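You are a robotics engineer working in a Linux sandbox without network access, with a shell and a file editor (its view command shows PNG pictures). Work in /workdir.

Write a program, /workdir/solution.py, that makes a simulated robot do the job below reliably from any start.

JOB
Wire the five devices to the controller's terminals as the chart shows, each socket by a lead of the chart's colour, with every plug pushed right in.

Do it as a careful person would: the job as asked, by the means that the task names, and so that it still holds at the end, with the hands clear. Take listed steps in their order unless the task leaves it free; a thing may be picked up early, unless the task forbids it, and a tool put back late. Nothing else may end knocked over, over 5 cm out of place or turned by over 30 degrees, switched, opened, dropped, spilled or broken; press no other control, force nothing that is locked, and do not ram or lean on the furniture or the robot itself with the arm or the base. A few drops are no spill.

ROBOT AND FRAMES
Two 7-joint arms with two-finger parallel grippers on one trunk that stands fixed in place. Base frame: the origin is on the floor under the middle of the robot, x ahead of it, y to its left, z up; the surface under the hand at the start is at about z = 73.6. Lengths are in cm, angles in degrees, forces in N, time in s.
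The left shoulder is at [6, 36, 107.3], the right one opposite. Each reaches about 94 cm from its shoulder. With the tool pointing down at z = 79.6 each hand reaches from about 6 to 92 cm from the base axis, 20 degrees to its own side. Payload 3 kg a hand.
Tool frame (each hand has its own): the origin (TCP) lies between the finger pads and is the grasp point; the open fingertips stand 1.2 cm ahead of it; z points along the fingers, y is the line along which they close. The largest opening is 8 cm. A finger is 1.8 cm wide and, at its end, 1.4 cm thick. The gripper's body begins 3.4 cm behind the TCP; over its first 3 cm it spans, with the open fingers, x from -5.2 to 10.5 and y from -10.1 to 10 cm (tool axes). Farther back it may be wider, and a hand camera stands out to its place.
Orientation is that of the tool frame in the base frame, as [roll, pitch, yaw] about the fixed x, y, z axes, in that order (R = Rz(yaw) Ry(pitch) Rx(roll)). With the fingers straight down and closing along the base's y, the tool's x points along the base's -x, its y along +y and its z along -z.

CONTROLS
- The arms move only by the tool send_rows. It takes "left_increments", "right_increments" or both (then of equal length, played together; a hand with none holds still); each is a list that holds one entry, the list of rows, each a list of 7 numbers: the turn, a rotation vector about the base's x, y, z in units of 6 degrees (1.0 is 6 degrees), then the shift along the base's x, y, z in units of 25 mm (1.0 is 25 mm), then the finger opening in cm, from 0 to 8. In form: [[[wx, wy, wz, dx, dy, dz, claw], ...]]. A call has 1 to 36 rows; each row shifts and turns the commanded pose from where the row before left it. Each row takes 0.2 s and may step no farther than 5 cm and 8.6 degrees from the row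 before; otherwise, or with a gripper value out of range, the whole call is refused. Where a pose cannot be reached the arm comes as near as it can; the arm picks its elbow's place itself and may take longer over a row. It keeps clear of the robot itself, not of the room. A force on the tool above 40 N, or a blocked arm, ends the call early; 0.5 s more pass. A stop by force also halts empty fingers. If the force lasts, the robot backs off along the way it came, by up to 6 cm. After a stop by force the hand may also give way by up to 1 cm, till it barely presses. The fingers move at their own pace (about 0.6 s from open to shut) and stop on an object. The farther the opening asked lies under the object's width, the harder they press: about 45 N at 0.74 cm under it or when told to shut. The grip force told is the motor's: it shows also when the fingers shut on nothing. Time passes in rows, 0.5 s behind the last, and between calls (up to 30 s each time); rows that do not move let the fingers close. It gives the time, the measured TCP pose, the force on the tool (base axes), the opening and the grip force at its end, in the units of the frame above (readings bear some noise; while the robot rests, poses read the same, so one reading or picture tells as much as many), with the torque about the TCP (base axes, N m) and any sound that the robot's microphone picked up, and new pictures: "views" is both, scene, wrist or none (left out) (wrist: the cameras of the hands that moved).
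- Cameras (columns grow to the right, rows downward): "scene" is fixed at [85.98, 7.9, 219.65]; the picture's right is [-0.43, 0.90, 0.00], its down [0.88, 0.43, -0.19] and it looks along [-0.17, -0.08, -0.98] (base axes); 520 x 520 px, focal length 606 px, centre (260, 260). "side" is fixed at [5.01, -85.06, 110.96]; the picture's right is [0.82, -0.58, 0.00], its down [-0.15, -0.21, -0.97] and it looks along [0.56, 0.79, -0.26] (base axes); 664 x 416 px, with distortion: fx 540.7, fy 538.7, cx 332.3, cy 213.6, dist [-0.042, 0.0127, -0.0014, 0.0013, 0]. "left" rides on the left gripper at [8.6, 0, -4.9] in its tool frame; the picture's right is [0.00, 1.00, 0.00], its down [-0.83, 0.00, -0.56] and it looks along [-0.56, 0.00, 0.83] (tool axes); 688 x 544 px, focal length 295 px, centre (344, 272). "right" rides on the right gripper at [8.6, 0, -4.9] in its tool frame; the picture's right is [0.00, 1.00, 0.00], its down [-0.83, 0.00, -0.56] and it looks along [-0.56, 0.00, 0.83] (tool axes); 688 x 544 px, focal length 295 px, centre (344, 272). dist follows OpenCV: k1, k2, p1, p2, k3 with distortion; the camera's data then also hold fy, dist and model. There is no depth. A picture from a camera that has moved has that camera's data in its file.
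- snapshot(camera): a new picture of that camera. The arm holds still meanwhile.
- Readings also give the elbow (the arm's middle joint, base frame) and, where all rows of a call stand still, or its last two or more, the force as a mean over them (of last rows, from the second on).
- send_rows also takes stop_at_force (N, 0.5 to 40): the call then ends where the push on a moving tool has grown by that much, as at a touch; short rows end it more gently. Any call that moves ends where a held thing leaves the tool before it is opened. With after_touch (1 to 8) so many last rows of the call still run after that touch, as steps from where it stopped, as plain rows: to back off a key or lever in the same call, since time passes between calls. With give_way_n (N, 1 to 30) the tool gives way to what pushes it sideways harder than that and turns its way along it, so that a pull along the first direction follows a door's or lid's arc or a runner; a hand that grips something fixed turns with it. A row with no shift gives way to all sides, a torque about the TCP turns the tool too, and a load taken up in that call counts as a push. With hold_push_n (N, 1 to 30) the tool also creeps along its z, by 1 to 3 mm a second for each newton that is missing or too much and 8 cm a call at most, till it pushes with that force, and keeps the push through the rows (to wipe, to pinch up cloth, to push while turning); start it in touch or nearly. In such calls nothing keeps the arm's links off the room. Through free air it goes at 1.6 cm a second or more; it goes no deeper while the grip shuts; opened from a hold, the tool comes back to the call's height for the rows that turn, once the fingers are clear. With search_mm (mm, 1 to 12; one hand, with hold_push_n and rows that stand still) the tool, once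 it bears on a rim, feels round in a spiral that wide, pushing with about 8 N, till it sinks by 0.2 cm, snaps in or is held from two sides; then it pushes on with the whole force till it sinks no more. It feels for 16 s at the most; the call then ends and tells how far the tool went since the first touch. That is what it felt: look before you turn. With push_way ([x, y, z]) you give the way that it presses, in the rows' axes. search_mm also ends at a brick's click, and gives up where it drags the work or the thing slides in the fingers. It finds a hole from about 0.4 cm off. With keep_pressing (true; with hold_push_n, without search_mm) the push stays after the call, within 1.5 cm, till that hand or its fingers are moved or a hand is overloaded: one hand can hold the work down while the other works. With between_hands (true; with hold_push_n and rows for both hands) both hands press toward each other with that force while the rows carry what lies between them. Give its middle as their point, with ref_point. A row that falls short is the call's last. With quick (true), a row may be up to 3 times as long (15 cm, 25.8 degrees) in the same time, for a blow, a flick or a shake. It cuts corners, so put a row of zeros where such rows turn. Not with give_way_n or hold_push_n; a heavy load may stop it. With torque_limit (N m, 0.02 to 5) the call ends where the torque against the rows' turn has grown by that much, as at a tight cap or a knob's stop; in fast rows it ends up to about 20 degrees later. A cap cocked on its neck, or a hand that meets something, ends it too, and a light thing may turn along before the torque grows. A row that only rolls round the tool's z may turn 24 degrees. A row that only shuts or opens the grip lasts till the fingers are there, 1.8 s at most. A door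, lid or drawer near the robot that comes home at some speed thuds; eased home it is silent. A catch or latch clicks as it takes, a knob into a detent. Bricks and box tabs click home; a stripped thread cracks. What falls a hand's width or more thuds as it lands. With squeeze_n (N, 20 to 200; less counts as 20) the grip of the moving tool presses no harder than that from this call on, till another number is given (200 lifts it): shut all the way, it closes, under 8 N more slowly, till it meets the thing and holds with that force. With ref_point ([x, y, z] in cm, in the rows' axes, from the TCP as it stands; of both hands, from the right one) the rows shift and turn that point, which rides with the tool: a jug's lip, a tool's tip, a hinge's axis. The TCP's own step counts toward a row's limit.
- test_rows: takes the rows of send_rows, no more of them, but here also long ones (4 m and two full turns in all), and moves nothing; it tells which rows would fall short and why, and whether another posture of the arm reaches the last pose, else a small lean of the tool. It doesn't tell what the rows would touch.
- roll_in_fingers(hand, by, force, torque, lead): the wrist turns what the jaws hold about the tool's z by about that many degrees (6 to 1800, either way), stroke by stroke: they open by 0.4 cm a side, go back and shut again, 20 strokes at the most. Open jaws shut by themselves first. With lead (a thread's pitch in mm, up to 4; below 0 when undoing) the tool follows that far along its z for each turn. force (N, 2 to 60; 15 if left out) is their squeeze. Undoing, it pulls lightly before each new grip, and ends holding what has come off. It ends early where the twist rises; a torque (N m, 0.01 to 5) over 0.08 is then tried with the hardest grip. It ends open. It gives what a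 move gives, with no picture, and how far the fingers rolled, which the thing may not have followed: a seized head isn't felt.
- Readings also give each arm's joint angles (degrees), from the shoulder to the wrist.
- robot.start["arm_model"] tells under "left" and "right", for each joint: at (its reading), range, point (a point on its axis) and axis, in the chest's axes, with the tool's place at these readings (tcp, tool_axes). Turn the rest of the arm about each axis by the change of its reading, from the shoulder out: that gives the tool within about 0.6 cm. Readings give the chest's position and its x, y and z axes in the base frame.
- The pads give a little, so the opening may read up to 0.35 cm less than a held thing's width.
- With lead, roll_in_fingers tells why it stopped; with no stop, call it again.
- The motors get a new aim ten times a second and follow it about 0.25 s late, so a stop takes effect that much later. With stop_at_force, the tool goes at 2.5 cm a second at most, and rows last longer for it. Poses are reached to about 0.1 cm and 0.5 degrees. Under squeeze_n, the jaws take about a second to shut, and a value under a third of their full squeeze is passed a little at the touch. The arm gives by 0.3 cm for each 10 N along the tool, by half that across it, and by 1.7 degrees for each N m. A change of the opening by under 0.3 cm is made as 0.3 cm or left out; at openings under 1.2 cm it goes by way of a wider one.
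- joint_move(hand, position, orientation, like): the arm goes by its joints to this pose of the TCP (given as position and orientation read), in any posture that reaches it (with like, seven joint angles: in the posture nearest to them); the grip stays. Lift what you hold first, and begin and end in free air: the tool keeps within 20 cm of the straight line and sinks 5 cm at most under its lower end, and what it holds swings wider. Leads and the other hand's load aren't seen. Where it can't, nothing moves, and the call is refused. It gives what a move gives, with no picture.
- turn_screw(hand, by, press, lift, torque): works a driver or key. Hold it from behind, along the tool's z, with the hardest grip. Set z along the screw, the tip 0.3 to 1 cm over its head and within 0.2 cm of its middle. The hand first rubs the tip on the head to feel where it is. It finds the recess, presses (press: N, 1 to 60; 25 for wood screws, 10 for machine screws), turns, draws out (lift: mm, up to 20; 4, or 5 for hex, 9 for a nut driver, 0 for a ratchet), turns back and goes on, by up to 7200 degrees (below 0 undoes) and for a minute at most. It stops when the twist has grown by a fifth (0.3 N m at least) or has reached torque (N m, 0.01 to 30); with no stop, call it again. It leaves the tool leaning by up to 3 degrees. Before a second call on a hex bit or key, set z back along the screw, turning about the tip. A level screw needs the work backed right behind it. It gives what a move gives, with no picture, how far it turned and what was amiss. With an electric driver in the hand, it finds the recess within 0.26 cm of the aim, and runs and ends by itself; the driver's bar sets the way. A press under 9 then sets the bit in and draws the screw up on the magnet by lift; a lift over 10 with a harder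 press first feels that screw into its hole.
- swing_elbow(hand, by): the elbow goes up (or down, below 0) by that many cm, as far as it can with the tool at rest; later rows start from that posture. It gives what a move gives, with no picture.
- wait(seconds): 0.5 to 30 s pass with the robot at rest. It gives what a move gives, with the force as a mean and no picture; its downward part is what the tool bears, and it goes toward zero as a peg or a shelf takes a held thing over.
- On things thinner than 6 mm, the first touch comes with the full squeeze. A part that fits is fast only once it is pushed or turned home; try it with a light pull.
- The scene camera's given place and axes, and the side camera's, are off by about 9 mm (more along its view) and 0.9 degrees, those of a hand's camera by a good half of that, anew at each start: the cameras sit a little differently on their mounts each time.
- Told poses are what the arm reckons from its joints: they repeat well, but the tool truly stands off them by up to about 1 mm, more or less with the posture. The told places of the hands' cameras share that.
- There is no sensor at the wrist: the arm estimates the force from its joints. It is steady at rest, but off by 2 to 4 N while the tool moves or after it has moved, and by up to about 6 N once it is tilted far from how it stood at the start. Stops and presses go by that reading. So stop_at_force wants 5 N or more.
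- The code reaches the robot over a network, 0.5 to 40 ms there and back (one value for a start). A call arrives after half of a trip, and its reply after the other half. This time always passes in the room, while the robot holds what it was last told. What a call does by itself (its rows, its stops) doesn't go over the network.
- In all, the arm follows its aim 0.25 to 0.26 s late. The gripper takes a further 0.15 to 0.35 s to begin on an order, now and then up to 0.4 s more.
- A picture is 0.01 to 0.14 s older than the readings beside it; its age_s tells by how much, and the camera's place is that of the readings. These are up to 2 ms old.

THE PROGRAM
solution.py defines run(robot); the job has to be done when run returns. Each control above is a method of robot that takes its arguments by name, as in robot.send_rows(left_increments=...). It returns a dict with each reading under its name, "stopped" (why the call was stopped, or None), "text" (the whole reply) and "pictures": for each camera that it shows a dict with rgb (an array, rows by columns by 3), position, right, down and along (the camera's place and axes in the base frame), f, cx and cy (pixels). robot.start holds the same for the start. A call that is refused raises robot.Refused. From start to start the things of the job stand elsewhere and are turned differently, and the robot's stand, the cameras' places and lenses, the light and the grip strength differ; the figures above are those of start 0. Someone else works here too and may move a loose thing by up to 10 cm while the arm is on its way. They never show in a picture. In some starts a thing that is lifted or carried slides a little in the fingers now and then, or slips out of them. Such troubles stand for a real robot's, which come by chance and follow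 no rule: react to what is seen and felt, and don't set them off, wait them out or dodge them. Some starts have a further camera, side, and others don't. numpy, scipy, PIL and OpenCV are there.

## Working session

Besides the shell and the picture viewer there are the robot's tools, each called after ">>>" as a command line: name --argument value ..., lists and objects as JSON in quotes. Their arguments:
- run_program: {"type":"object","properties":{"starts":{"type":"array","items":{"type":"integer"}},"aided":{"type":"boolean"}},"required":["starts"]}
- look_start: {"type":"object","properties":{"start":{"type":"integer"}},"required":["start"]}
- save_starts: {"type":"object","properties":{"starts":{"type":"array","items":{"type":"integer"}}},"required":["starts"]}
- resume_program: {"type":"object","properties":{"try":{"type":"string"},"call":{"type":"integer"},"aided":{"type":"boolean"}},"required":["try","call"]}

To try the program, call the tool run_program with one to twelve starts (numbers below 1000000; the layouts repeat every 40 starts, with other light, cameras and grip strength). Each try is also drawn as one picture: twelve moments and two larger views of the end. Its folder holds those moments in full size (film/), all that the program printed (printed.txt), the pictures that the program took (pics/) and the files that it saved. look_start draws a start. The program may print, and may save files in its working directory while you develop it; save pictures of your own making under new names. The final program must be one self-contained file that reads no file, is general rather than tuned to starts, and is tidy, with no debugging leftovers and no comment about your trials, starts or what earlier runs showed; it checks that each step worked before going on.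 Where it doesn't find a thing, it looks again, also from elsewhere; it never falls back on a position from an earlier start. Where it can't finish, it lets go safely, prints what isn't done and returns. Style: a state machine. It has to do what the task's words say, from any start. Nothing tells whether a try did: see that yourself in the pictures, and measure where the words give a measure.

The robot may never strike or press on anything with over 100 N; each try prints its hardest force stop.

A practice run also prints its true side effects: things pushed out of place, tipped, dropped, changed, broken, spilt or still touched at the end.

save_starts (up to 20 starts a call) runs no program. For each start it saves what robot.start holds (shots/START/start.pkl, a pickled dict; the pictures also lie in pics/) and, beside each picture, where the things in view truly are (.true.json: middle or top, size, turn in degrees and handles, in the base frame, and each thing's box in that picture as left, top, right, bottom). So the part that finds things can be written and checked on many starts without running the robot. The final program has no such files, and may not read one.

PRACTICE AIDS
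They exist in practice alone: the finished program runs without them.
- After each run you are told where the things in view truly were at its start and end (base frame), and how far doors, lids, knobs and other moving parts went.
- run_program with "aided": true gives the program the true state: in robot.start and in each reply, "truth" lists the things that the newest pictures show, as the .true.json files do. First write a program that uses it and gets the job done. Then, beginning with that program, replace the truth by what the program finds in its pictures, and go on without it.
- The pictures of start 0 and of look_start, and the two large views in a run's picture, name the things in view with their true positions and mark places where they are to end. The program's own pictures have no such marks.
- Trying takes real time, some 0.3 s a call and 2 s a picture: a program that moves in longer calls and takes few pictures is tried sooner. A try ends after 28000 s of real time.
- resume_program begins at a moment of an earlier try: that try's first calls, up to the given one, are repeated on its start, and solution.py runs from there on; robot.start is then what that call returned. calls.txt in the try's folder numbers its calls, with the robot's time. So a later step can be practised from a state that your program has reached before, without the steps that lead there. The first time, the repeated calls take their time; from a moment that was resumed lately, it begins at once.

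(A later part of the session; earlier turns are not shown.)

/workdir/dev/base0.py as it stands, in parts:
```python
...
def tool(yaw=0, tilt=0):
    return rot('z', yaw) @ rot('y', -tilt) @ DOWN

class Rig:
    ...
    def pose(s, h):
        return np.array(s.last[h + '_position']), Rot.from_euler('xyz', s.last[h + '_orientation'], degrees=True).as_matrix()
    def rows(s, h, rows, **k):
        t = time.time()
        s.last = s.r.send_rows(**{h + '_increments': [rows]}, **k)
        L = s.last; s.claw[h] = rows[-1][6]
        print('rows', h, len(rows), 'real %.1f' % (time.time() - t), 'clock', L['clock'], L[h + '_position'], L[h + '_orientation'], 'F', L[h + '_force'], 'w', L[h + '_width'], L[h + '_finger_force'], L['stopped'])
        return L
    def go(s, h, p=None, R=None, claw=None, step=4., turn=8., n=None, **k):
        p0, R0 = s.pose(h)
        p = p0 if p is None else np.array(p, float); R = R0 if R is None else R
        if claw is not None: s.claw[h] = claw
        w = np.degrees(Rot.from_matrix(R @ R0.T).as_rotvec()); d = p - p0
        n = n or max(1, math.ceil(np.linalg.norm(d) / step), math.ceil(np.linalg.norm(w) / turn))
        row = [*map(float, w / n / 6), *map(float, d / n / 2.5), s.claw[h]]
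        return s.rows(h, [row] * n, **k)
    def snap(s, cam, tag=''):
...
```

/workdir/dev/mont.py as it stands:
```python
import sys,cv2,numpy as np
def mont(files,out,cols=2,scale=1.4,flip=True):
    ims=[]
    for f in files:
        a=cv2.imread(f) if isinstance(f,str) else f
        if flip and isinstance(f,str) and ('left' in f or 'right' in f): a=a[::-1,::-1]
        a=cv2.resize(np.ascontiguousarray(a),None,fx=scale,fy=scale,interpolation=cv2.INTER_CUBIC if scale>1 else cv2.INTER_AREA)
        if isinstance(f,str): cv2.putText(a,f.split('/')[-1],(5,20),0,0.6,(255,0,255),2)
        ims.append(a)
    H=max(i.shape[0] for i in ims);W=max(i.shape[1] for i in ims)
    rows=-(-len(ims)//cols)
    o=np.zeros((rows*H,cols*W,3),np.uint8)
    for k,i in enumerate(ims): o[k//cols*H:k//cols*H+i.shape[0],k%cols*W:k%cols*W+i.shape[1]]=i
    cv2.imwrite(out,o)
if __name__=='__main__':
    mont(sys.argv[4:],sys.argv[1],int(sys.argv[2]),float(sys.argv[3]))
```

```bash
cd /workdir; grep -v -E "^(right_|chest|snap)" runs/005_start0/printed.txt | tail -n +30 | cut -c1-200; P=runs/005_start0/pics; ls $P | grep png | tr '\n' ' '; python3 dev/mont.py tmp/a.png 4 0.72 $(ls $P/*_right.png | tail -n +2); python3 dev/mont.py tmp/b.png 3 0.95 $(ls $P/*_left.png | tail -n +2 | sed -n '1,5p;$p')
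```

```text
rows left 1 real 0.4 clock 19.1 [55.91, 6.04, 77.95] [179.9, 0.0, 100.9] F [2.7, -2.4, 1.0] w 2.56 0.1 None
rows left 2 real 0.5 clock 20.1 [51.88, 6.07, 78.06] [179.8, 0.0, 101.5] F [2.5, -0.6, 0.0] w 2.56 0.1 None
rows left 4 real 0.7 clock 21.4 [51.81, 6.07, 74.88] [179.9, 0.0, 101.5] F [0.2, -0.1, 5.9] w 2.56 0.6 None
    [([48.2, 14.8, 73.9], None), ([48.6, 4.9, 74.3], 90), ([51.9, 5.6, 74.3], 90)] [[48.0, 7.5, 74.3], [51.4, 8.1, 74.3], [47.8, 21.0, 73.8], [45.8, 20.4, 73.8]]
rows left 1 real 1.1 clock 22.8 [51.82, 6.08, 74.89] [-179.6, 0.2, 101.4] F [1.2, -2.7, 1.9] w 1.18 45.1 None
    [([48.2, 14.8, 73.9], None), ([48.6, 4.9, 74.3], 90), ([51.9, 5.6, 74.3], 90)] [[48.0, 7.5, 74.3], [51.4, 8.1, 74.3], [47.8, 21.0, 73.8], [45.8, 20.4, 73.8]]
rows left 2 real 1.5 clock 23.7 [51.78, 6.19, 77.94] [180.0, -0.5, 101.4] F [0.9, -0.6, 0.2] w 1.18 44.3 None
    [([48.3, 14.8, 74.9], None), ([48.4, 4.8, 74.3], 90), ([51.9, 5.7, 77.3], 89)] [[47.9, 7.4, 74.3], [51.4, 8.3, 77.4], [48.2, 20.9, 74.2], [46.2, 20.5, 73.9]]
rows left 4 real 2.2 clock 25.1 [51.82, 6.06, 84.05] [179.8, 0.1, 101.1] F [1.4, 1.1, -1.5] w 1.18 45.3 None
    [([49.0, 14.6, 78.4], None), ([48.2, 4.6, 74.4], 83), ([51.9, 5.5, 83.4], 90)] [[47.9, 7.2, 74.7], [51.4, 8.1, 83.4], [49.6, 20.4, 78.3], [47.8, 20.2, 77.1]]
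rows left 4 real 2.2 clock 26.4 [51.73, 6.11, 92.03] [179.8, 0.1, 101.2] F [1.7, -1.1, 0.3] w 1.18 45.2 None
    [([49.3, 13.7, 83.6], None), ([48.2, 4.4, 75.0], 65), ([51.8, 5.6, 91.4], 90)] [[48.0, 6.8, 76.1], [51.3, 8.2, 91.4], [49.8, 18.9, 83.7], [48.6, 18.6, 82.0]]
rows left 4 real 2.3 clock 27.8 [51.83, 6.13, 99.96] [-179.7, -0.1, 101.6] F [2.2, -1.1, -0.2] w 1.18 44.8 None
    [([50.3, 12.9, 89.2], None), ([48.0, 6.2, 76.0], 38), ([51.9, 5.6, 99.4], 90)] [[48.2, 7.9, 78.0], [51.4, 8.2, 99.4], [51.7, 16.9, 89.2], [51.3, 16.8, 88.0]]
rows left 6 real 2.6 clock 29.6 [51.77, 6.05, 109.94] [-179.8, 0.0, 101.1] F [1.8, -0.5, -2.6] w 1.18 45.1 None
    [([51.0, 13.3, 97.9], None), ([48.7, 12.9, 81.7], 6), ([51.9, 5.5, 109.3], 90)] [[51.4, 8.1, 109.4], [53.0, 15.4, 98.1], [48.9, 13.2, 84.8], [51.4, 8.1, 109.4]]
rows left 6 real 2.6 clock 31.4 [51.74, 6.08, 120.06] [179.7, 0.0, 101.1] F [-0.5, -1.1, -1.4] w 1.18 45.3 None
    [([51.1, 12.9, 107.9], None), ([48.8, 11.6, 91.9], 9), ([51.8, 5.6, 119.5], 90)] [[51.3, 8.1, 119.5], [53.0, 15.2, 108.1], [52.5, 15.0, 106.3], [48.9, 12.0, 94.5]]
rows left 1 real 1.0 clock 32.2 [51.74, 6.07, 120.03] [179.7, 0.0, 101.1] F [-0.7, -0.9, -1.3] w 1.18 45.7 None
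    [([51.1, 13.2, 107.9], None), ([48.8, 12.4, 91.8], 7), ([51.8, 5.5, 119.4], 90)] [[51.3, 8.1, 119.5], [53.1, 15.3, 108.1], [52.6, 15.2, 106.4], [51.3, 8.1, 119.5]]
rows left 1 real 1.1 clock 32.9 [51.74, 6.07, 120.03] [179.7, 0.0, 101.1] F [-0.6, -0.9, -1.3] w 1.18 45.4 None
    [([51.1, 13.3, 107.9], None), ([48.9, 12.8, 91.7], 6), ([51.8, 5.5, 119.4], 90)] [[51.3, 8.1, 119.5], [53.1, 15.3, 108.2], [52.4, 15.1, 106.0], [51.3, 8.1, 119.5]]
rows left 1 real 0.7 clock 33.6 [51.74, 6.07, 120.03] [179.7, 0.0, 101.1] F [-0.7, -1.0, -1.3] w 1.18 45.0 None
    [([51.2, 13.3, 107.9], None), ([48.9, 12.9, 91.7], 6), ([51.8, 5.6, 119.4], 90)] [[51.3, 8.1, 119.5], [53.1, 15.3, 108.2], [52.4, 15.1, 106.0], [51.3, 8.1, 119.5]]
rows left 10 real 3.7 clock 36.1 [51.89, 6.09, 120.01] [-180.0, 0.1, 179.9] F [1.9, -0.7, 0.1] w 1.18 45.1 None
    [([45.1, 8.3, 107.8], None), ([45.4, 8.3, 91.4], 7), ([52.4, 6.1, 119.4], 90)] [[49.8, 6.1, 119.4], [49.8, 6.1, 119.4], [43.6, 10.5, 107.9], [43.6, 10.4, 107.0]]
rows left 6 real 2.6 clock 37.9 [53.27, 6.1, 110.03] [-180.0, 0.2, -179.7] F [0.6, -0.4, 1.0] w 1.18 44.7 None
    [([46.2, 7.4, 97.8], None), ([45.9, 6.0, 81.4], 3), ([53.8, 6.1, 109.4], 90)] [[51.2, 6.1, 109.5], [51.2, 6.1, 109.5], [44.8, 9.6, 98.1], [44.8, 9.0, 95.9]]
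rows left 6 real 2.6 clock 39.6 [54.73, 6.1, 99.97] [-179.9, -0.3, 179.9] F [0.5, -2.2, 0.3] w 1.18 45.0 None
    [([45.0, 8.3, 90.8], None), ([45.3, 5.1, 76.4], 19), ([55.2, 6.1, 99.4], 90)] [[52.6, 6.1, 99.4], [52.6, 6.1, 99.4], [41.9, 11.4, 91.5], [41.7, 10.7, 89.8]]
rows left 6 real 2.8 clock 41.4 [56.32, 6.08, 90.07] [179.8, 0.1, 179.9] F [-0.4, -1.3, -0.3] w 1.18 44.7 None
    [([46.1, 10.2, 83.9], None), ([46.3, 3.5, 74.8], 69), ([56.9, 6.1, 89.5], 90)] [[54.2, 6.1, 89.5], [54.2, 6.1, 89.5], [43.4, 14.6, 85.0], [42.6, 12.6, 81.5]]
rows left 7 real 3.5 clock 43.4 [58.3, 6.09, 76.99] [-179.8, 0.1, -179.6] F [1.3, 0.3, 0.2] w 1.18 44.8 None
    [([47.8, 8.3, 74.5], None), ([48.1, -2.2, 74.3], 90), ([58.8, 6.1, 76.4], 90)] [[47.3, 0.3, 74.3], [56.2, 6.1, 76.4], [46.0, 13.8, 74.0], [43.7, 12.1, 73.8]]
                                                                                                                                                                                                        
000_left.png 000_right.png 000_scene.png 000_side.png 024_left.png 027_left.png 029_left.png 031_left.png 032_right.png 034_left.png 035_right.png 038_left.png 039_right.png 041_left.png 042_right.png 044_left.png 045_right.png 047_left.png 048_right.png 049_side.png 055_right.png 058_right.png 060_right.png 062_right.png 065_right.png 066_left.png 
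```

View /workdir/tmp/a.png

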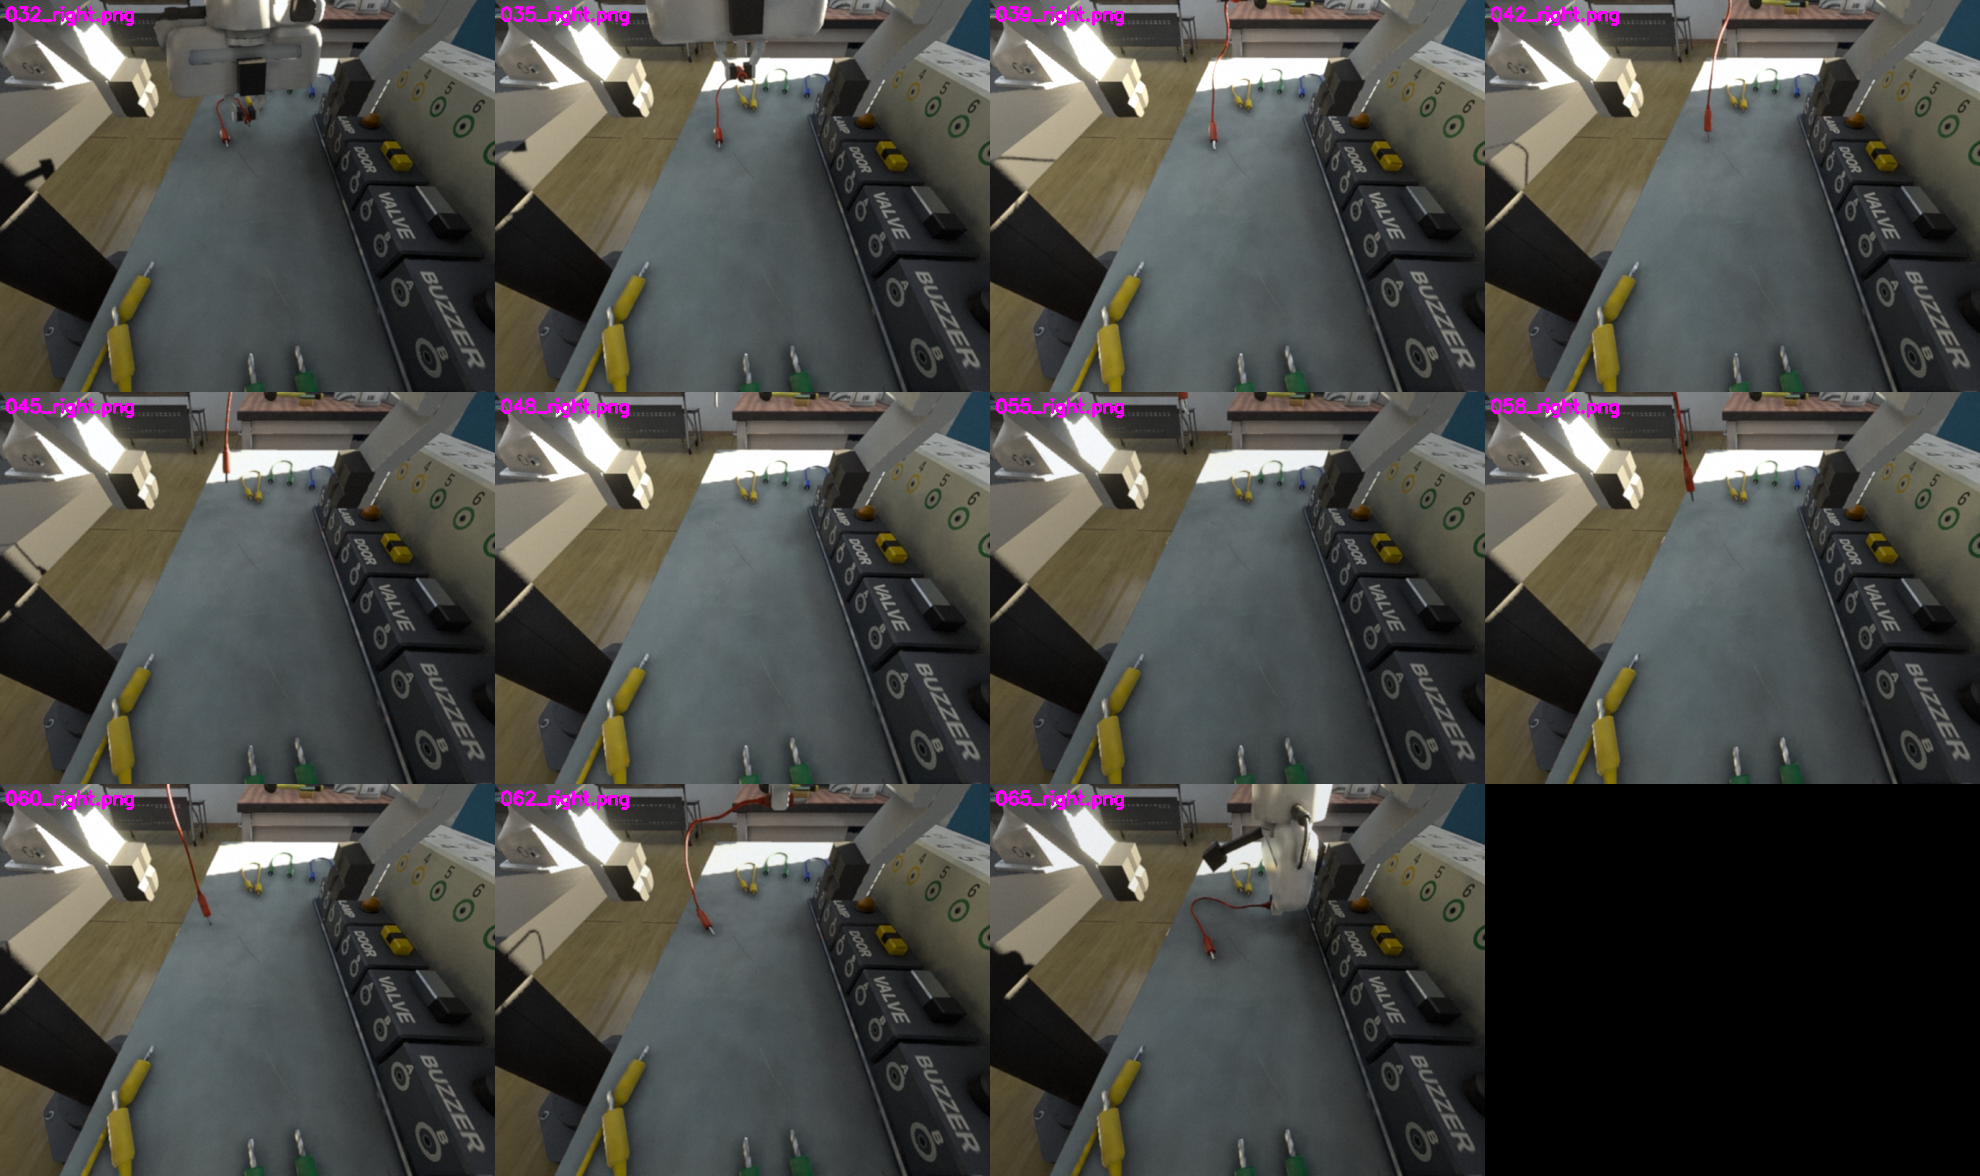

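View /workdir/tmp/b.png

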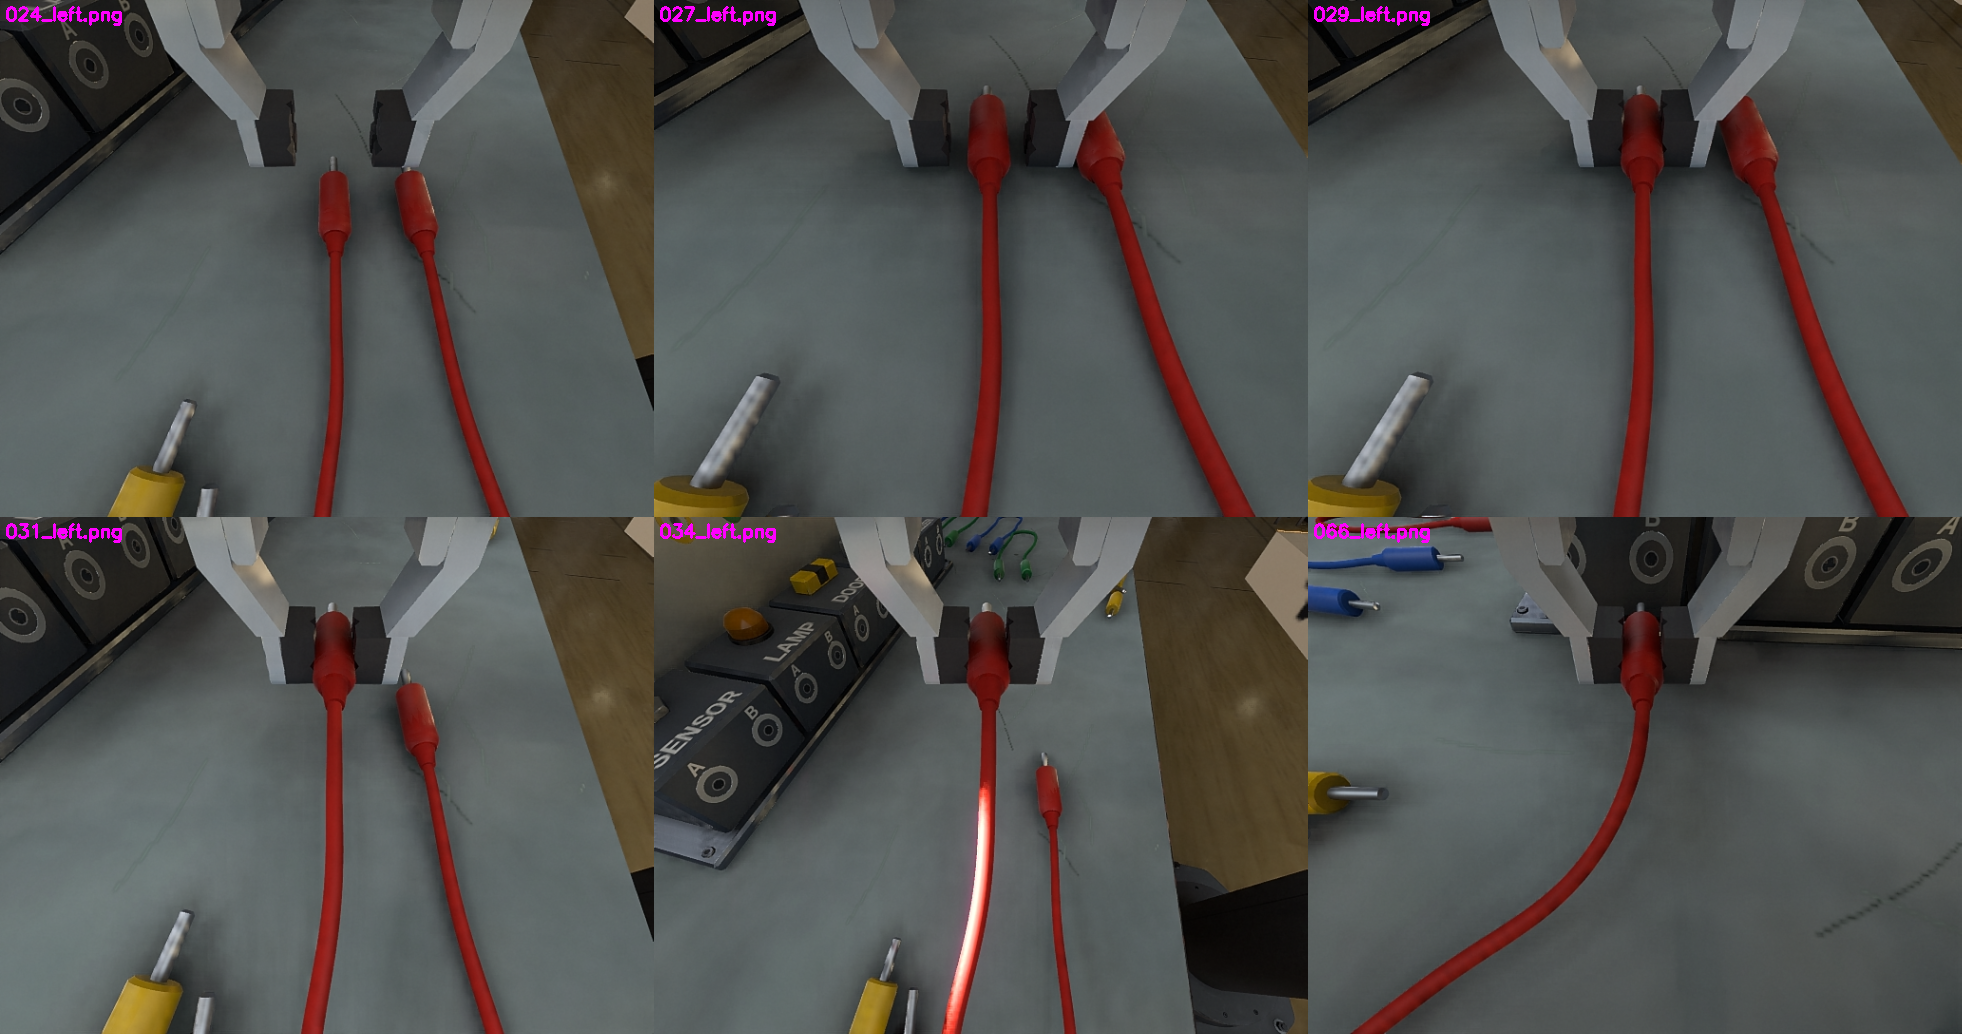

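```bash
cd /workdir; cat dev/base0.py > solution.py; cat >> solution.py <<'E'

def run(robot):
    print('T0', time.time())
    g = Rig(robot)
    def tr(): print('   ', [(t['centre'], t.get('tilt')) for t in g.last['truth'][2:3]])
    def extra(): print('   >>', [l for l in g.last['text'].split('\n') if not l.startswith(('left_','right_','chest','clock','left joints'))])
    g.go('right', [52, -25, 90], tool(90, 10))
    g.go('left', [51.8, 6.1, 78], tool(-78.7, 0), claw=2.4)
    g.go('left', [51.8, 6.1, 74.95], tool(-78.7, 0), step=1)
    g.rows('left', [[0,0,0,0,0,0,0]]); tr()
    g.go('left', [51.8, 6.1, 80], tool(-78.7, 0))
    R = tool(-2.9, 0); a = -R[:, 0]; side = R[:, 1]
    S = np.array([64.6, 5.65, 76.87 + 0.65])
    g.go('left', S - 5 * a, R); g.snap('left'); tr()
    g.go('left', S - 4 * a, R, n=2); g.snap('left'); tr()
    g.rows('left', [[0,0,0,0,0,0,0]]*2, hold_push_n=25, search_mm=3, push_way=a.tolist()); extra(); tr(); g.snap('left')
    g.rows('left', [[0,0,0,0,0,0,0]]*2); extra(); tr()
    P = g.pose('left')[0]
    for dy, dz in ((0, 0), (.1, 0), (.16, 0), (-.1, 0), (-.16, 0), (0, .1), (0, .16), (0, -.1), (0, -.16)):
        print('OFFSET', dy, dz)
        g.go('left', g.pose('left')[0] - 2.3 * a, R, n=4); extra(); tr()
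        o = dy * side + [0, 0, dz]
        g.go('left', P - 2.3 * a + o, R, n=2); tr()
        print('      err', ((g.pose('left')[0] - P) @ side).round(3), (g.pose('left')[0] - P)[2].round(3))
        g.go('left', P + 0.3 * a + o, R, n=8, stop_at_force=28); extra(); tr()
        print('      err', ((g.pose('left')[0] - P) @ side).round(3), (g.pose('left')[0] - P)[2].round(3), 'depth', ((g.pose('left')[0] - P) @ a).round(3))
        g.snap('left')
    print('T1', time.time())
    print(' '*3000)
E
```

```text
(no output)
```

>>> run_program --starts '[0,40,80]' --aided true

```text
start 0: the program ran to its end; ended at 59 s after 48 calls; force stops 0; side effects: io red b is still touched; picture: runs/006_start0/film.png
truly, at the start (base frame, cm): red patch lead middle [48.2, 14.8, 73.9]; red plug middle [48.6, 4.9, 74.3], turned 120.0 degrees; red plug middle [51.9, 5.6, 74.3], turned 153.0 degrees; red patch lead middle [82.3, 28.0, 73.9]; red plug middle [80.7, 18.8, 74.3], turned -173.0 degrees; red plug middle [84.3, 17.7, 74.3], turned 157.0 degrees; yellow patch lead middle [53.1, 27.3, 73.9]; yellow plug middle [52.4, 18.3, 74.3], turned -165.0 degrees; yellow plug middle [54.3, 16.8, 74.3], turned 162.0 degrees; yellow patch lead middle [42.3, -31.0, 73.9]; yellow plug middle [42.7, -19.9, 74.3], turned 153.0 degrees; yellow plug middle [43.1, -23.8, 74.8], turned 112.0 degrees; green patch lead middle [61.5, 35.8, 73.9]; green plug middle [57.6, 26.8, 74.3], turned -8.0 degrees; green plug middle [61.9, 25.5, 74.3], turned 165.0 degrees; green patch lead middle [54.9, -36.4, 73.9]
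truly, at the end (base frame, cm): red patch lead middle [50.4, 6.6, 74.1]; red plug middle [49.9, -4.7, 74.3], turned 15.0 degrees; red plug middle [61.9, 5.7, 77.1], turned 169.0 degrees; red patch lead middle [82.3, 28.0, 73.9]; red plug middle [80.7, 18.8, 74.3], turned -173.0 degrees; red plug middle [84.3, 17.7, 74.3], turned 157.0 degrees; yellow patch lead middle [53.1, 27.3, 73.9]; yellow plug middle [52.4, 18.3, 74.3], turned -165.0 degrees; yellow plug middle [54.3, 16.8, 74.3], turned 162.0 degrees; yellow patch lead middle [42.3, -31.0, 73.9]; yellow plug middle [42.7, -19.9, 74.3], turned 153.0 degrees; yellow plug middle [43.1, -23.8, 74.8], turned 112.0 degrees; green patch lead middle [61.5, 35.8, 73.9]; green plug middle [57.6, 26.8, 74.3], turned -8.0 degrees; green plug middle [61.9, 25.5, 74.3], turned 165.0 degrees; green patch lead middle [54.9, -36.4, 73.9]

start 40: the program ran to its end; ended at 59 s after 48 calls; force stops 0; side effects: io red b is still touched; picture: runs/006_start40/film.png
truly, at the start (base frame, cm): red patch lead middle [48.2, 14.8, 73.9]; red plug middle [48.6, 4.9, 74.3], turned 120.0 degrees; red plug middle [51.9, 5.6, 74.3], turned 153.0 degrees; red patch lead middle [82.3, 28.0, 73.9]; red plug middle [80.7, 18.8, 74.3], turned -173.0 degrees; red plug middle [84.3, 17.7, 74.3], turned 157.0 degrees; yellow patch lead middle [53.1, 27.3, 73.9]; yellow plug middle [52.4, 18.3, 74.3], turned -165.0 degrees; yellow plug middle [54.3, 16.8, 74.3], turned 162.0 degrees; yellow patch lead middle [42.3, -31.0, 73.9]; yellow plug middle [42.7, -19.9, 74.3], turned 153.0 degrees; yellow plug middle [43.1, -23.8, 74.8], turned 112.0 degrees; green patch lead middle [61.5, 35.8, 73.9]; green plug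 middle [57.6, 26.8, 74.3], turned -8.0 degrees; green plug middle [61.9, 25.5, 74.3], turned 165.0 degrees; green patch lead middle [54.9, -36.4, 73.9]
truly, at the end (base frame, cm): red patch lead middle [51.1, 6.7, 73.9]; red plug middle [50.1, -4.7, 74.3], turned 12.0 degrees; red plug middle [62.4, 5.7, 76.5], turned 172.0 degrees; red patch lead middle [82.3, 28.0, 73.9]; red plug middle [80.7, 18.8, 74.3], turned -173.0 degrees; red plug middle [84.3, 17.7, 74.3], turned 157.0 degrees; yellow patch lead middle [53.1, 27.3, 73.9]; yellow plug middle [52.4, 18.3, 74.3], turned -165.0 degrees; yellow plug middle [54.3, 16.8, 74.3], turned 162.0 degrees; yellow patch lead middle [42.3, -31.0, 73.9]; yellow plug middle [42.7, -19.9, 74.3], turned 153.0 degrees; yellow plug middle [43.1, -23.8, 74.8], turned 112.0 degrees; green patch lead middle [61.5, 35.8, 73.9]; green plug middle [57.6, 26.8, 74.3], turned -8.0 degrees; green plug middle [61.9, 25.5, 74.3], turned 165.0 degrees; green patch lead middle [54.9, -36.4, 73.9]

start 80: the program crashed; ended at 9 s after 8 calls; force stops 0; side effects: none; picture: runs/006_start80/film.png
truly, at the start (base frame, cm): red patch lead middle [48.2, 14.8, 73.9]; red plug middle [48.6, 4.9, 74.3], turned 120.0 degrees; red plug middle [51.9, 5.6, 74.3], turned 153.0 degrees; red patch lead middle [82.3, 28.0, 73.9]; red plug middle [80.7, 18.8, 74.3], turned -173.0 degrees; red plug middle [84.3, 17.7, 74.3], turned 157.0 degrees; yellow patch lead middle [53.1, 27.3, 73.9]; yellow plug middle [52.4, 18.3, 74.3], turned -165.0 degrees; yellow plug middle [54.3, 16.8, 74.3], turned 162.0 degrees; yellow patch lead middle [42.3, -31.0, 73.9]; yellow plug middle [42.7, -19.9, 74.3], turned 153.0 degrees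; yellow plug middle [43.1, -23.8, 74.8], turned 112.0 degrees; green patch lead middle [61.5, 35.8, 73.9]; green plug middle [57.6, 26.8, 74.3], turned -8.0 degrees; green plug middle [61.9, 25.5, 74.3], turned 165.0 degrees; green patch lead middle [54.9, -36.4, 73.9]
truly, at the end (base frame, cm): red patch lead middle [49.0, 14.6, 73.9]; red plug middle [48.5, 4.8, 74.3], turned -170.0 degrees; red plug middle [52.5, 4.9, 74.3], turned 11.0 degrees; red patch lead middle [82.3, 28.0, 73.9]; red plug middle [80.7, 18.8, 74.3], turned -173.0 degrees; red plug middle [84.3, 17.7, 74.3], turned 157.0 degrees; yellow patch lead middle [53.1, 27.3, 73.9]; yellow plug middle [52.4, 18.3, 74.3], turned -165.0 degrees; yellow plug middle [54.3, 16.8, 74.3], turned 162.0 degrees; yellow patch lead middle [42.3, -31.0, 73.9]; yellow plug middle [42.7, -19.9, 74.3], turned 153.0 degrees; yellow plug middle [43.1, -23.8, 74.8], turned 112.0 degrees; green patch lead middle [61.5, 35.8, 73.9]; green plug middle [57.6, 26.8, 74.3], turned -8.0 degrees; green plug middle [61.9, 25.5, 74.3], turned 165.0 degrees; green patch lead middle [54.9, -36.4, 73.9]
T0 1799046228.2925942
rows right 12 real 1.5 clock 3.0 [51.99, -24.96, 89.95] [-179.9, 10.2, -89.8] F [-0.5, 0.8, 1.3] w 8.0 0.0 None
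rows left 10 real 1.3 clock 5.5 [51.73, 6.09, 78.04] [-179.8, -0.3, 101.2] F [0.3, 0.8, 1.4] w 2.45 0.0 None
rows left 4 real 1.0 clock 6.8 [51.85, 6.11, 74.98] [179.9, 0.3, 101.4] F [0.2, 0.6, 1.0] w 2.45 0.0 None
rows left 1 real 1.0 clock 8.0 [51.86, 6.1, 74.98] [179.9, 0.3, 101.4] F [0.2, 0.7, 1.1] w 1.2 30.0 None
    [([52.0, 5.6, 74.3], 90)]
rows left 2 real 1.4 clock 8.9 [51.81, 6.17, 80.0] [179.8, -0.1, 101.4] F [2.3, 1.3, 0.4] w 1.27 0.1 None
rows left 10 real 0.6 clock 9.4 [52.02, 6.13, 79.88] [179.8, -0.1, 103.1] F [1.7, 0.9, -0.9] w 0.0 21.6 stopped in row 1 (left hand): the held thing left the tool; the commanded pose is now the measured one
snap 1 left real 0.6
    [([52.5, 4.9, 74.3], 90)]
Traceback (most recent call last):
  File "solution.py", line 53, in run
    g.go('left', S - 4 * a, R, n=2); g.snap('left'); tr()
    ~~~~^^^^^^^^^^^^^^^^^^^^^^^^^^^
  File "solution.py", line 30, in go
    return s.rows(h, [row] * n, **k)
           ~~~~~~^^^^^^^^^^^^^^^^^^^
  File "solution.py", line 19, in rows
    s.last = s.r.send_rows(**{h + '_increments': [rows]}, **k)
             ~~~~~~~~~~~~~^^^^^^^^^^^^^^^^^^^^^^^^^^^^^^^^^^^^
Refused: row 1 steps farther than a row can; nothing moved
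```

```bash
cd /workdir; ls runs; grep -H -E "^T[01]" runs/*/printed.txt
```

```text
003_start0
004_start0
005_start0
006_start0
006_start40
006_start80
runs/006_start0/printed.txt:T0 1799046226.9899461
runs/006_start0/printed.txt:T1 1799046329.7253268
runs/006_start40/printed.txt:T0 1799046226.987982
runs/006_start40/printed.txt:T1 1799046329.4389148
runs/006_start80/printed.txt:T0 1799046228.2925942
```

```bash
cd /workdir; for s in 0 40; do grep -v -E "^(snap|   >> \[\])" runs/006_start$s/printed.txt | sed 's/rows left//' | head -48 | cut -c1-330; done; P=runs/006_start0/pics; Q=runs/006_start40/pics; python3 - <<'E'
import glob,cv2,sys
sys.path.insert(0,'dev')
from mont import mont
fs=sorted(glob.glob('runs/006_start0/pics/*_left.png'))[1:7]+sorted(glob.glob('runs/006_start40/pics/*_left.png'))[1:7]
mont([cv2.imread(f)[::-1,::-1][:220,265:425] for f in fs],'tmp/a.png',6,2)
E
```

```text
T0 1799046226.9899461
rows right 12 real 2.7 clock 3.0 [52.04, -25.06, 89.92] [180.0, 9.6, -90.0] F [0.1, -0.4, -0.8] w 8.0 0.1 None
 10 real 1.3 clock 5.5 [51.79, 6.01, 77.95] [-179.8, 0.0, 101.3] F [3.0, -0.1, -0.9] w 2.36 0.1 None
 4 real 1.0 clock 6.8 [51.8, 6.19, 74.99] [179.7, 0.0, 101.5] F [2.2, 0.3, 1.1] w 2.36 0.1 None
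 1 real 1.2 clock 8.1 [51.8, 6.19, 75.0] [179.7, 0.0, 101.5] F [2.6, 0.3, 1.2] w 1.18 44.7 None
    [([51.9, 5.6, 74.3], 90)]
 2 real 1.5 clock 9.1 [51.75, 6.06, 80.06] [-179.9, 0.2, 100.9] F [1.6, -0.6, -0.9] w 1.18 44.8 None
 10 real 4.8 clock 11.7 [59.62, 5.8, 77.54] [179.8, 0.1, 177.3] F [0.0, -0.8, -1.4] w 1.18 44.8 None
    [([60.2, 5.8, 76.8], 90)]
 2 real 1.7 clock 12.6 [60.69, 5.9, 77.46] [179.9, -0.1, 177.2] F [1.0, 0.2, 1.6] w 1.18 45.3 None
    [([61.3, 5.8, 76.8], 90)]
 2 real 10.3 clock 18.9 [62.75, 5.72, 77.79] [179.9, -1.1, 177.6] F [0.3, -0.4, 0.3] w 1.18 45.0 stopped in row 2 (left hand): it sank and bears again, or is held from two sides; the commanded pose is now the measured one
   >> ['the left tool went since the first touch: [1.6, -0.19, 0.38]', 'heard: snap', 'stopped in row 2 (left hand): it sank and bears again, or is held from two sides; the commanded pose is now the measured one']
    [([63.3, 5.7, 77.1], 89)]
 2 real 0.8 clock 19.8 [62.75, 5.72, 77.79] [179.9, -1.1, 177.6] F [1.4, -0.6, -0.1] w 1.18 45.2 None
    [([63.3, 5.7, 77.1], 89)]
OFFSET 0 0
 4 real 2.0 clock 21.1 [60.45, 5.89, 77.76] [-179.9, -0.2, 177.2] F [3.9, -0.7, 0.4] w 1.18 44.7 None
   >> ['heard: pop']
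    [([61.0, 5.8, 77.1], 90)]
 2 real 1.2 clock 22.1 [60.48, 5.77, 77.8] [-179.9, -0.2, 177.1] F [1.8, -1.5, 1.9] w 1.18 44.6 None
    [([61.1, 5.7, 77.1], 90)]
      err -0.065 0.01
 8 real 3.5 clock 24.2 [62.7, 5.77, 77.74] [179.7, -0.1, 177.2] F [-9.8, 2.0, 2.2] w 1.18 44.9 None
   >> ['heard: snap']
    [([63.3, 5.7, 77.0], 90)]
      err 0.047 -0.05 depth -0.052
OFFSET 0.1 0
 4 real 2.0 clock 25.5 [60.71, 5.82, 77.81] [179.9, 0.3, 177.1] F [2.9, -0.7, -0.1] w 1.18 45.1 None
   >> ['heard: pop']
    [([61.3, 5.8, 77.1], 91)]
 2 real 1.4 clock 26.4 [60.49, 5.89, 77.77] [179.9, 0.2, 177.1] F [1.1, -1.5, 0.8] w 1.18 44.9 None
    [([61.1, 5.9, 77.1], 91)]
      err 0.055 -0.02
 8 real 3.5 clock 28.6 [62.7, 5.77, 77.72] [-179.6, -0.3, 176.9] F [-9.6, -1.7, 2.1] w 1.18 44.7 None
   >> ['heard: snap']
    [([63.3, 5.7, 77.0], 90)]
      err 0.047 -0.07 depth -0.052
OFFSET 0.16 0
 4 real 2.1 clock 29.9 [60.83, 6.05, 77.79] [179.9, 0.2, 177.4] F [2.2, -2.5, 0.3] w 1.18 44.7 None
   >> ['heard: pop']
    [([61.4, 6.0, 77.1], 90)]
 2 real 1.8 clock 30.8 [60.43, 5.87, 77.73] [179.9, 0.2, 176.8] F [3.9, -1.7, -0.6] w 1.18 44.9 None
    [([61.0, 5.8, 77.0], 90)]
      err 0.032 -0.06
 8 real 3.5 clock 33.0 [62.62, 5.78, 77.74] [179.9, -0.5, 176.9] F [-9.4, -4.2, 1.4] w 1.18 44.8 None
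   >> ['heard: snap']
    [([63.2, 5.7, 77.0], 90)]
T0 1799046226.987982
rows right 12 real 2.8 clock 3.1 [52.03, -25.04, 89.97] [179.9, 9.9, -90.1] F [1.1, 1.2, 0.3] w 8.0 0.0 None
 10 real 1.4 clock 5.7 [51.7, 6.13, 77.94] [180.0, -0.2, 101.1] F [1.1, -1.6, 0.3] w 2.38 0.1 None
 3 real 0.9 clock 6.8 [51.81, 6.12, 75.03] [180.0, -0.2, 101.3] F [-0.7, -0.3, 1.8] w 2.38 0.0 None
 1 real 1.0 clock 7.9 [51.81, 6.1, 75.04] [180.0, 0.3, 101.7] F [-2.2, -0.8, -0.3] w 1.18 38.8 None
    [([51.9, 5.6, 74.3], 90)]
 2 real 1.4 clock 8.8 [51.77, 6.09, 79.97] [-179.8, 0.0, 101.2] F [-0.8, -1.5, -1.0] w 1.18 39.2 None
 10 real 4.7 clock 11.3 [59.61, 5.94, 77.57] [179.6, 0.0, 177.0] F [-1.0, -2.1, -0.1] w 1.18 38.7 None
    [([60.1, 5.9, 76.8], 90)]
 2 real 2.0 clock 12.2 [60.56, 5.82, 77.6] [-179.9, -0.3, 176.9] F [-1.2, -1.4, -0.1] w 1.18 39.2 None
    [([61.0, 5.8, 76.8], 89)]
 2 real 10.5 clock 18.4 [62.93, 5.73, 77.78] [179.5, -1.0, 177.4] F [-2.6, -1.2, 0.0] w 1.18 38.8 stopped in row 2 (left hand): it sank and bears again, or is held from two sides; the commanded pose is now the measured one
   >> ['the left tool went since the first touch: [1.64, -0.03, 0.27]', 'heard: snap', 'stopped in row 2 (left hand): it sank and bears again, or is held from two sides; the commanded pose is now the measured one']
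    [([63.3, 5.7, 77.0], 90)]
 2 real 0.8 clock 19.3 [62.93, 5.73, 77.78] [179.5, -1.0, 177.5] F [-1.5, -1.6, -0.3] w 1.18 38.9 None
    [([63.3, 5.7, 77.0], 90)]
OFFSET 0 0
 4 real 2.0 clock 20.6 [60.68, 5.82, 77.76] [179.9, -0.3, 177.1] F [0.7, -2.2, 0.2] w 1.18 39.2 None
   >> ['heard: pop']
    [([61.1, 5.8, 77.0], 90)]
 2 real 1.2 clock 21.5 [60.64, 5.86, 77.79] [-179.8, 0.2, 177.3] F [-0.5, -2.4, 0.1] w 1.18 39.0 None
    [([61.1, 5.8, 77.0], 91)]
      err 0.014 0.01
 8 real 3.4 clock 23.6 [62.91, 5.77, 77.75] [-179.9, -0.2, 176.9] F [-11.1, 2.8, 3.9] w 1.18 39.3 None
   >> ['heard: snap']
    [([63.3, 5.7, 77.0], 91)]
      err 0.039 -0.03 depth -0.022
OFFSET 0.1 0
 4 real 2.1 clock 24.9 [60.96, 5.79, 77.79] [179.7, 0.2, 176.9] F [-0.4, -0.4, -0.3] w 1.18 39.0 None
   >> ['heard: pop']
    [([61.4, 5.8, 77.0], 91)]
 2 real 1.4 clock 25.8 [60.57, 5.98, 77.74] [-179.9, -0.2, 177.4] F [-2.1, 0.3, 0.0] w 1.18 38.8 None
    [([61.0, 5.9, 77.0], 91)]
      err 0.13 -0.04
 8 real 3.7 clock 27.9 [62.82, 5.8, 77.75] [179.9, -0.2, 177.0] F [-9.7, -0.6, 2.7] w 1.18 39.5 None
   >> ['heard: snap']
    [([63.2, 5.7, 77.0], 90)]
      err 0.064 -0.03 depth -0.113
OFFSET 0.16 0
 4 real 2.3 clock 29.2 [60.98, 5.99, 77.87] [-179.7, 0.5, 177.0] F [-0.6, -1.8, 0.7] w 1.18 39.1 None
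   >> ['heard: pop']
    [([61.4, 5.9, 77.1], 91)]
 2 real 1.9 clock 30.2 [60.59, 5.99, 77.76] [180.0, 0.1, 177.0] F [-0.2, -0.8, 1.2] w 1.18 39.1 None
    [([61.0, 5.9, 77.0], 90)]
      err 0.141 -0.02
 8 real 3.7 clock 32.3 [62.92, 5.77, 77.76] [-180.0, -0.3, 177.2] F [-11.0, -1.7, 4.3] w 1.18 39.3 None
   >> ['heard: snap']
    [([63.3, 5.7, 77.0], 90)]
```

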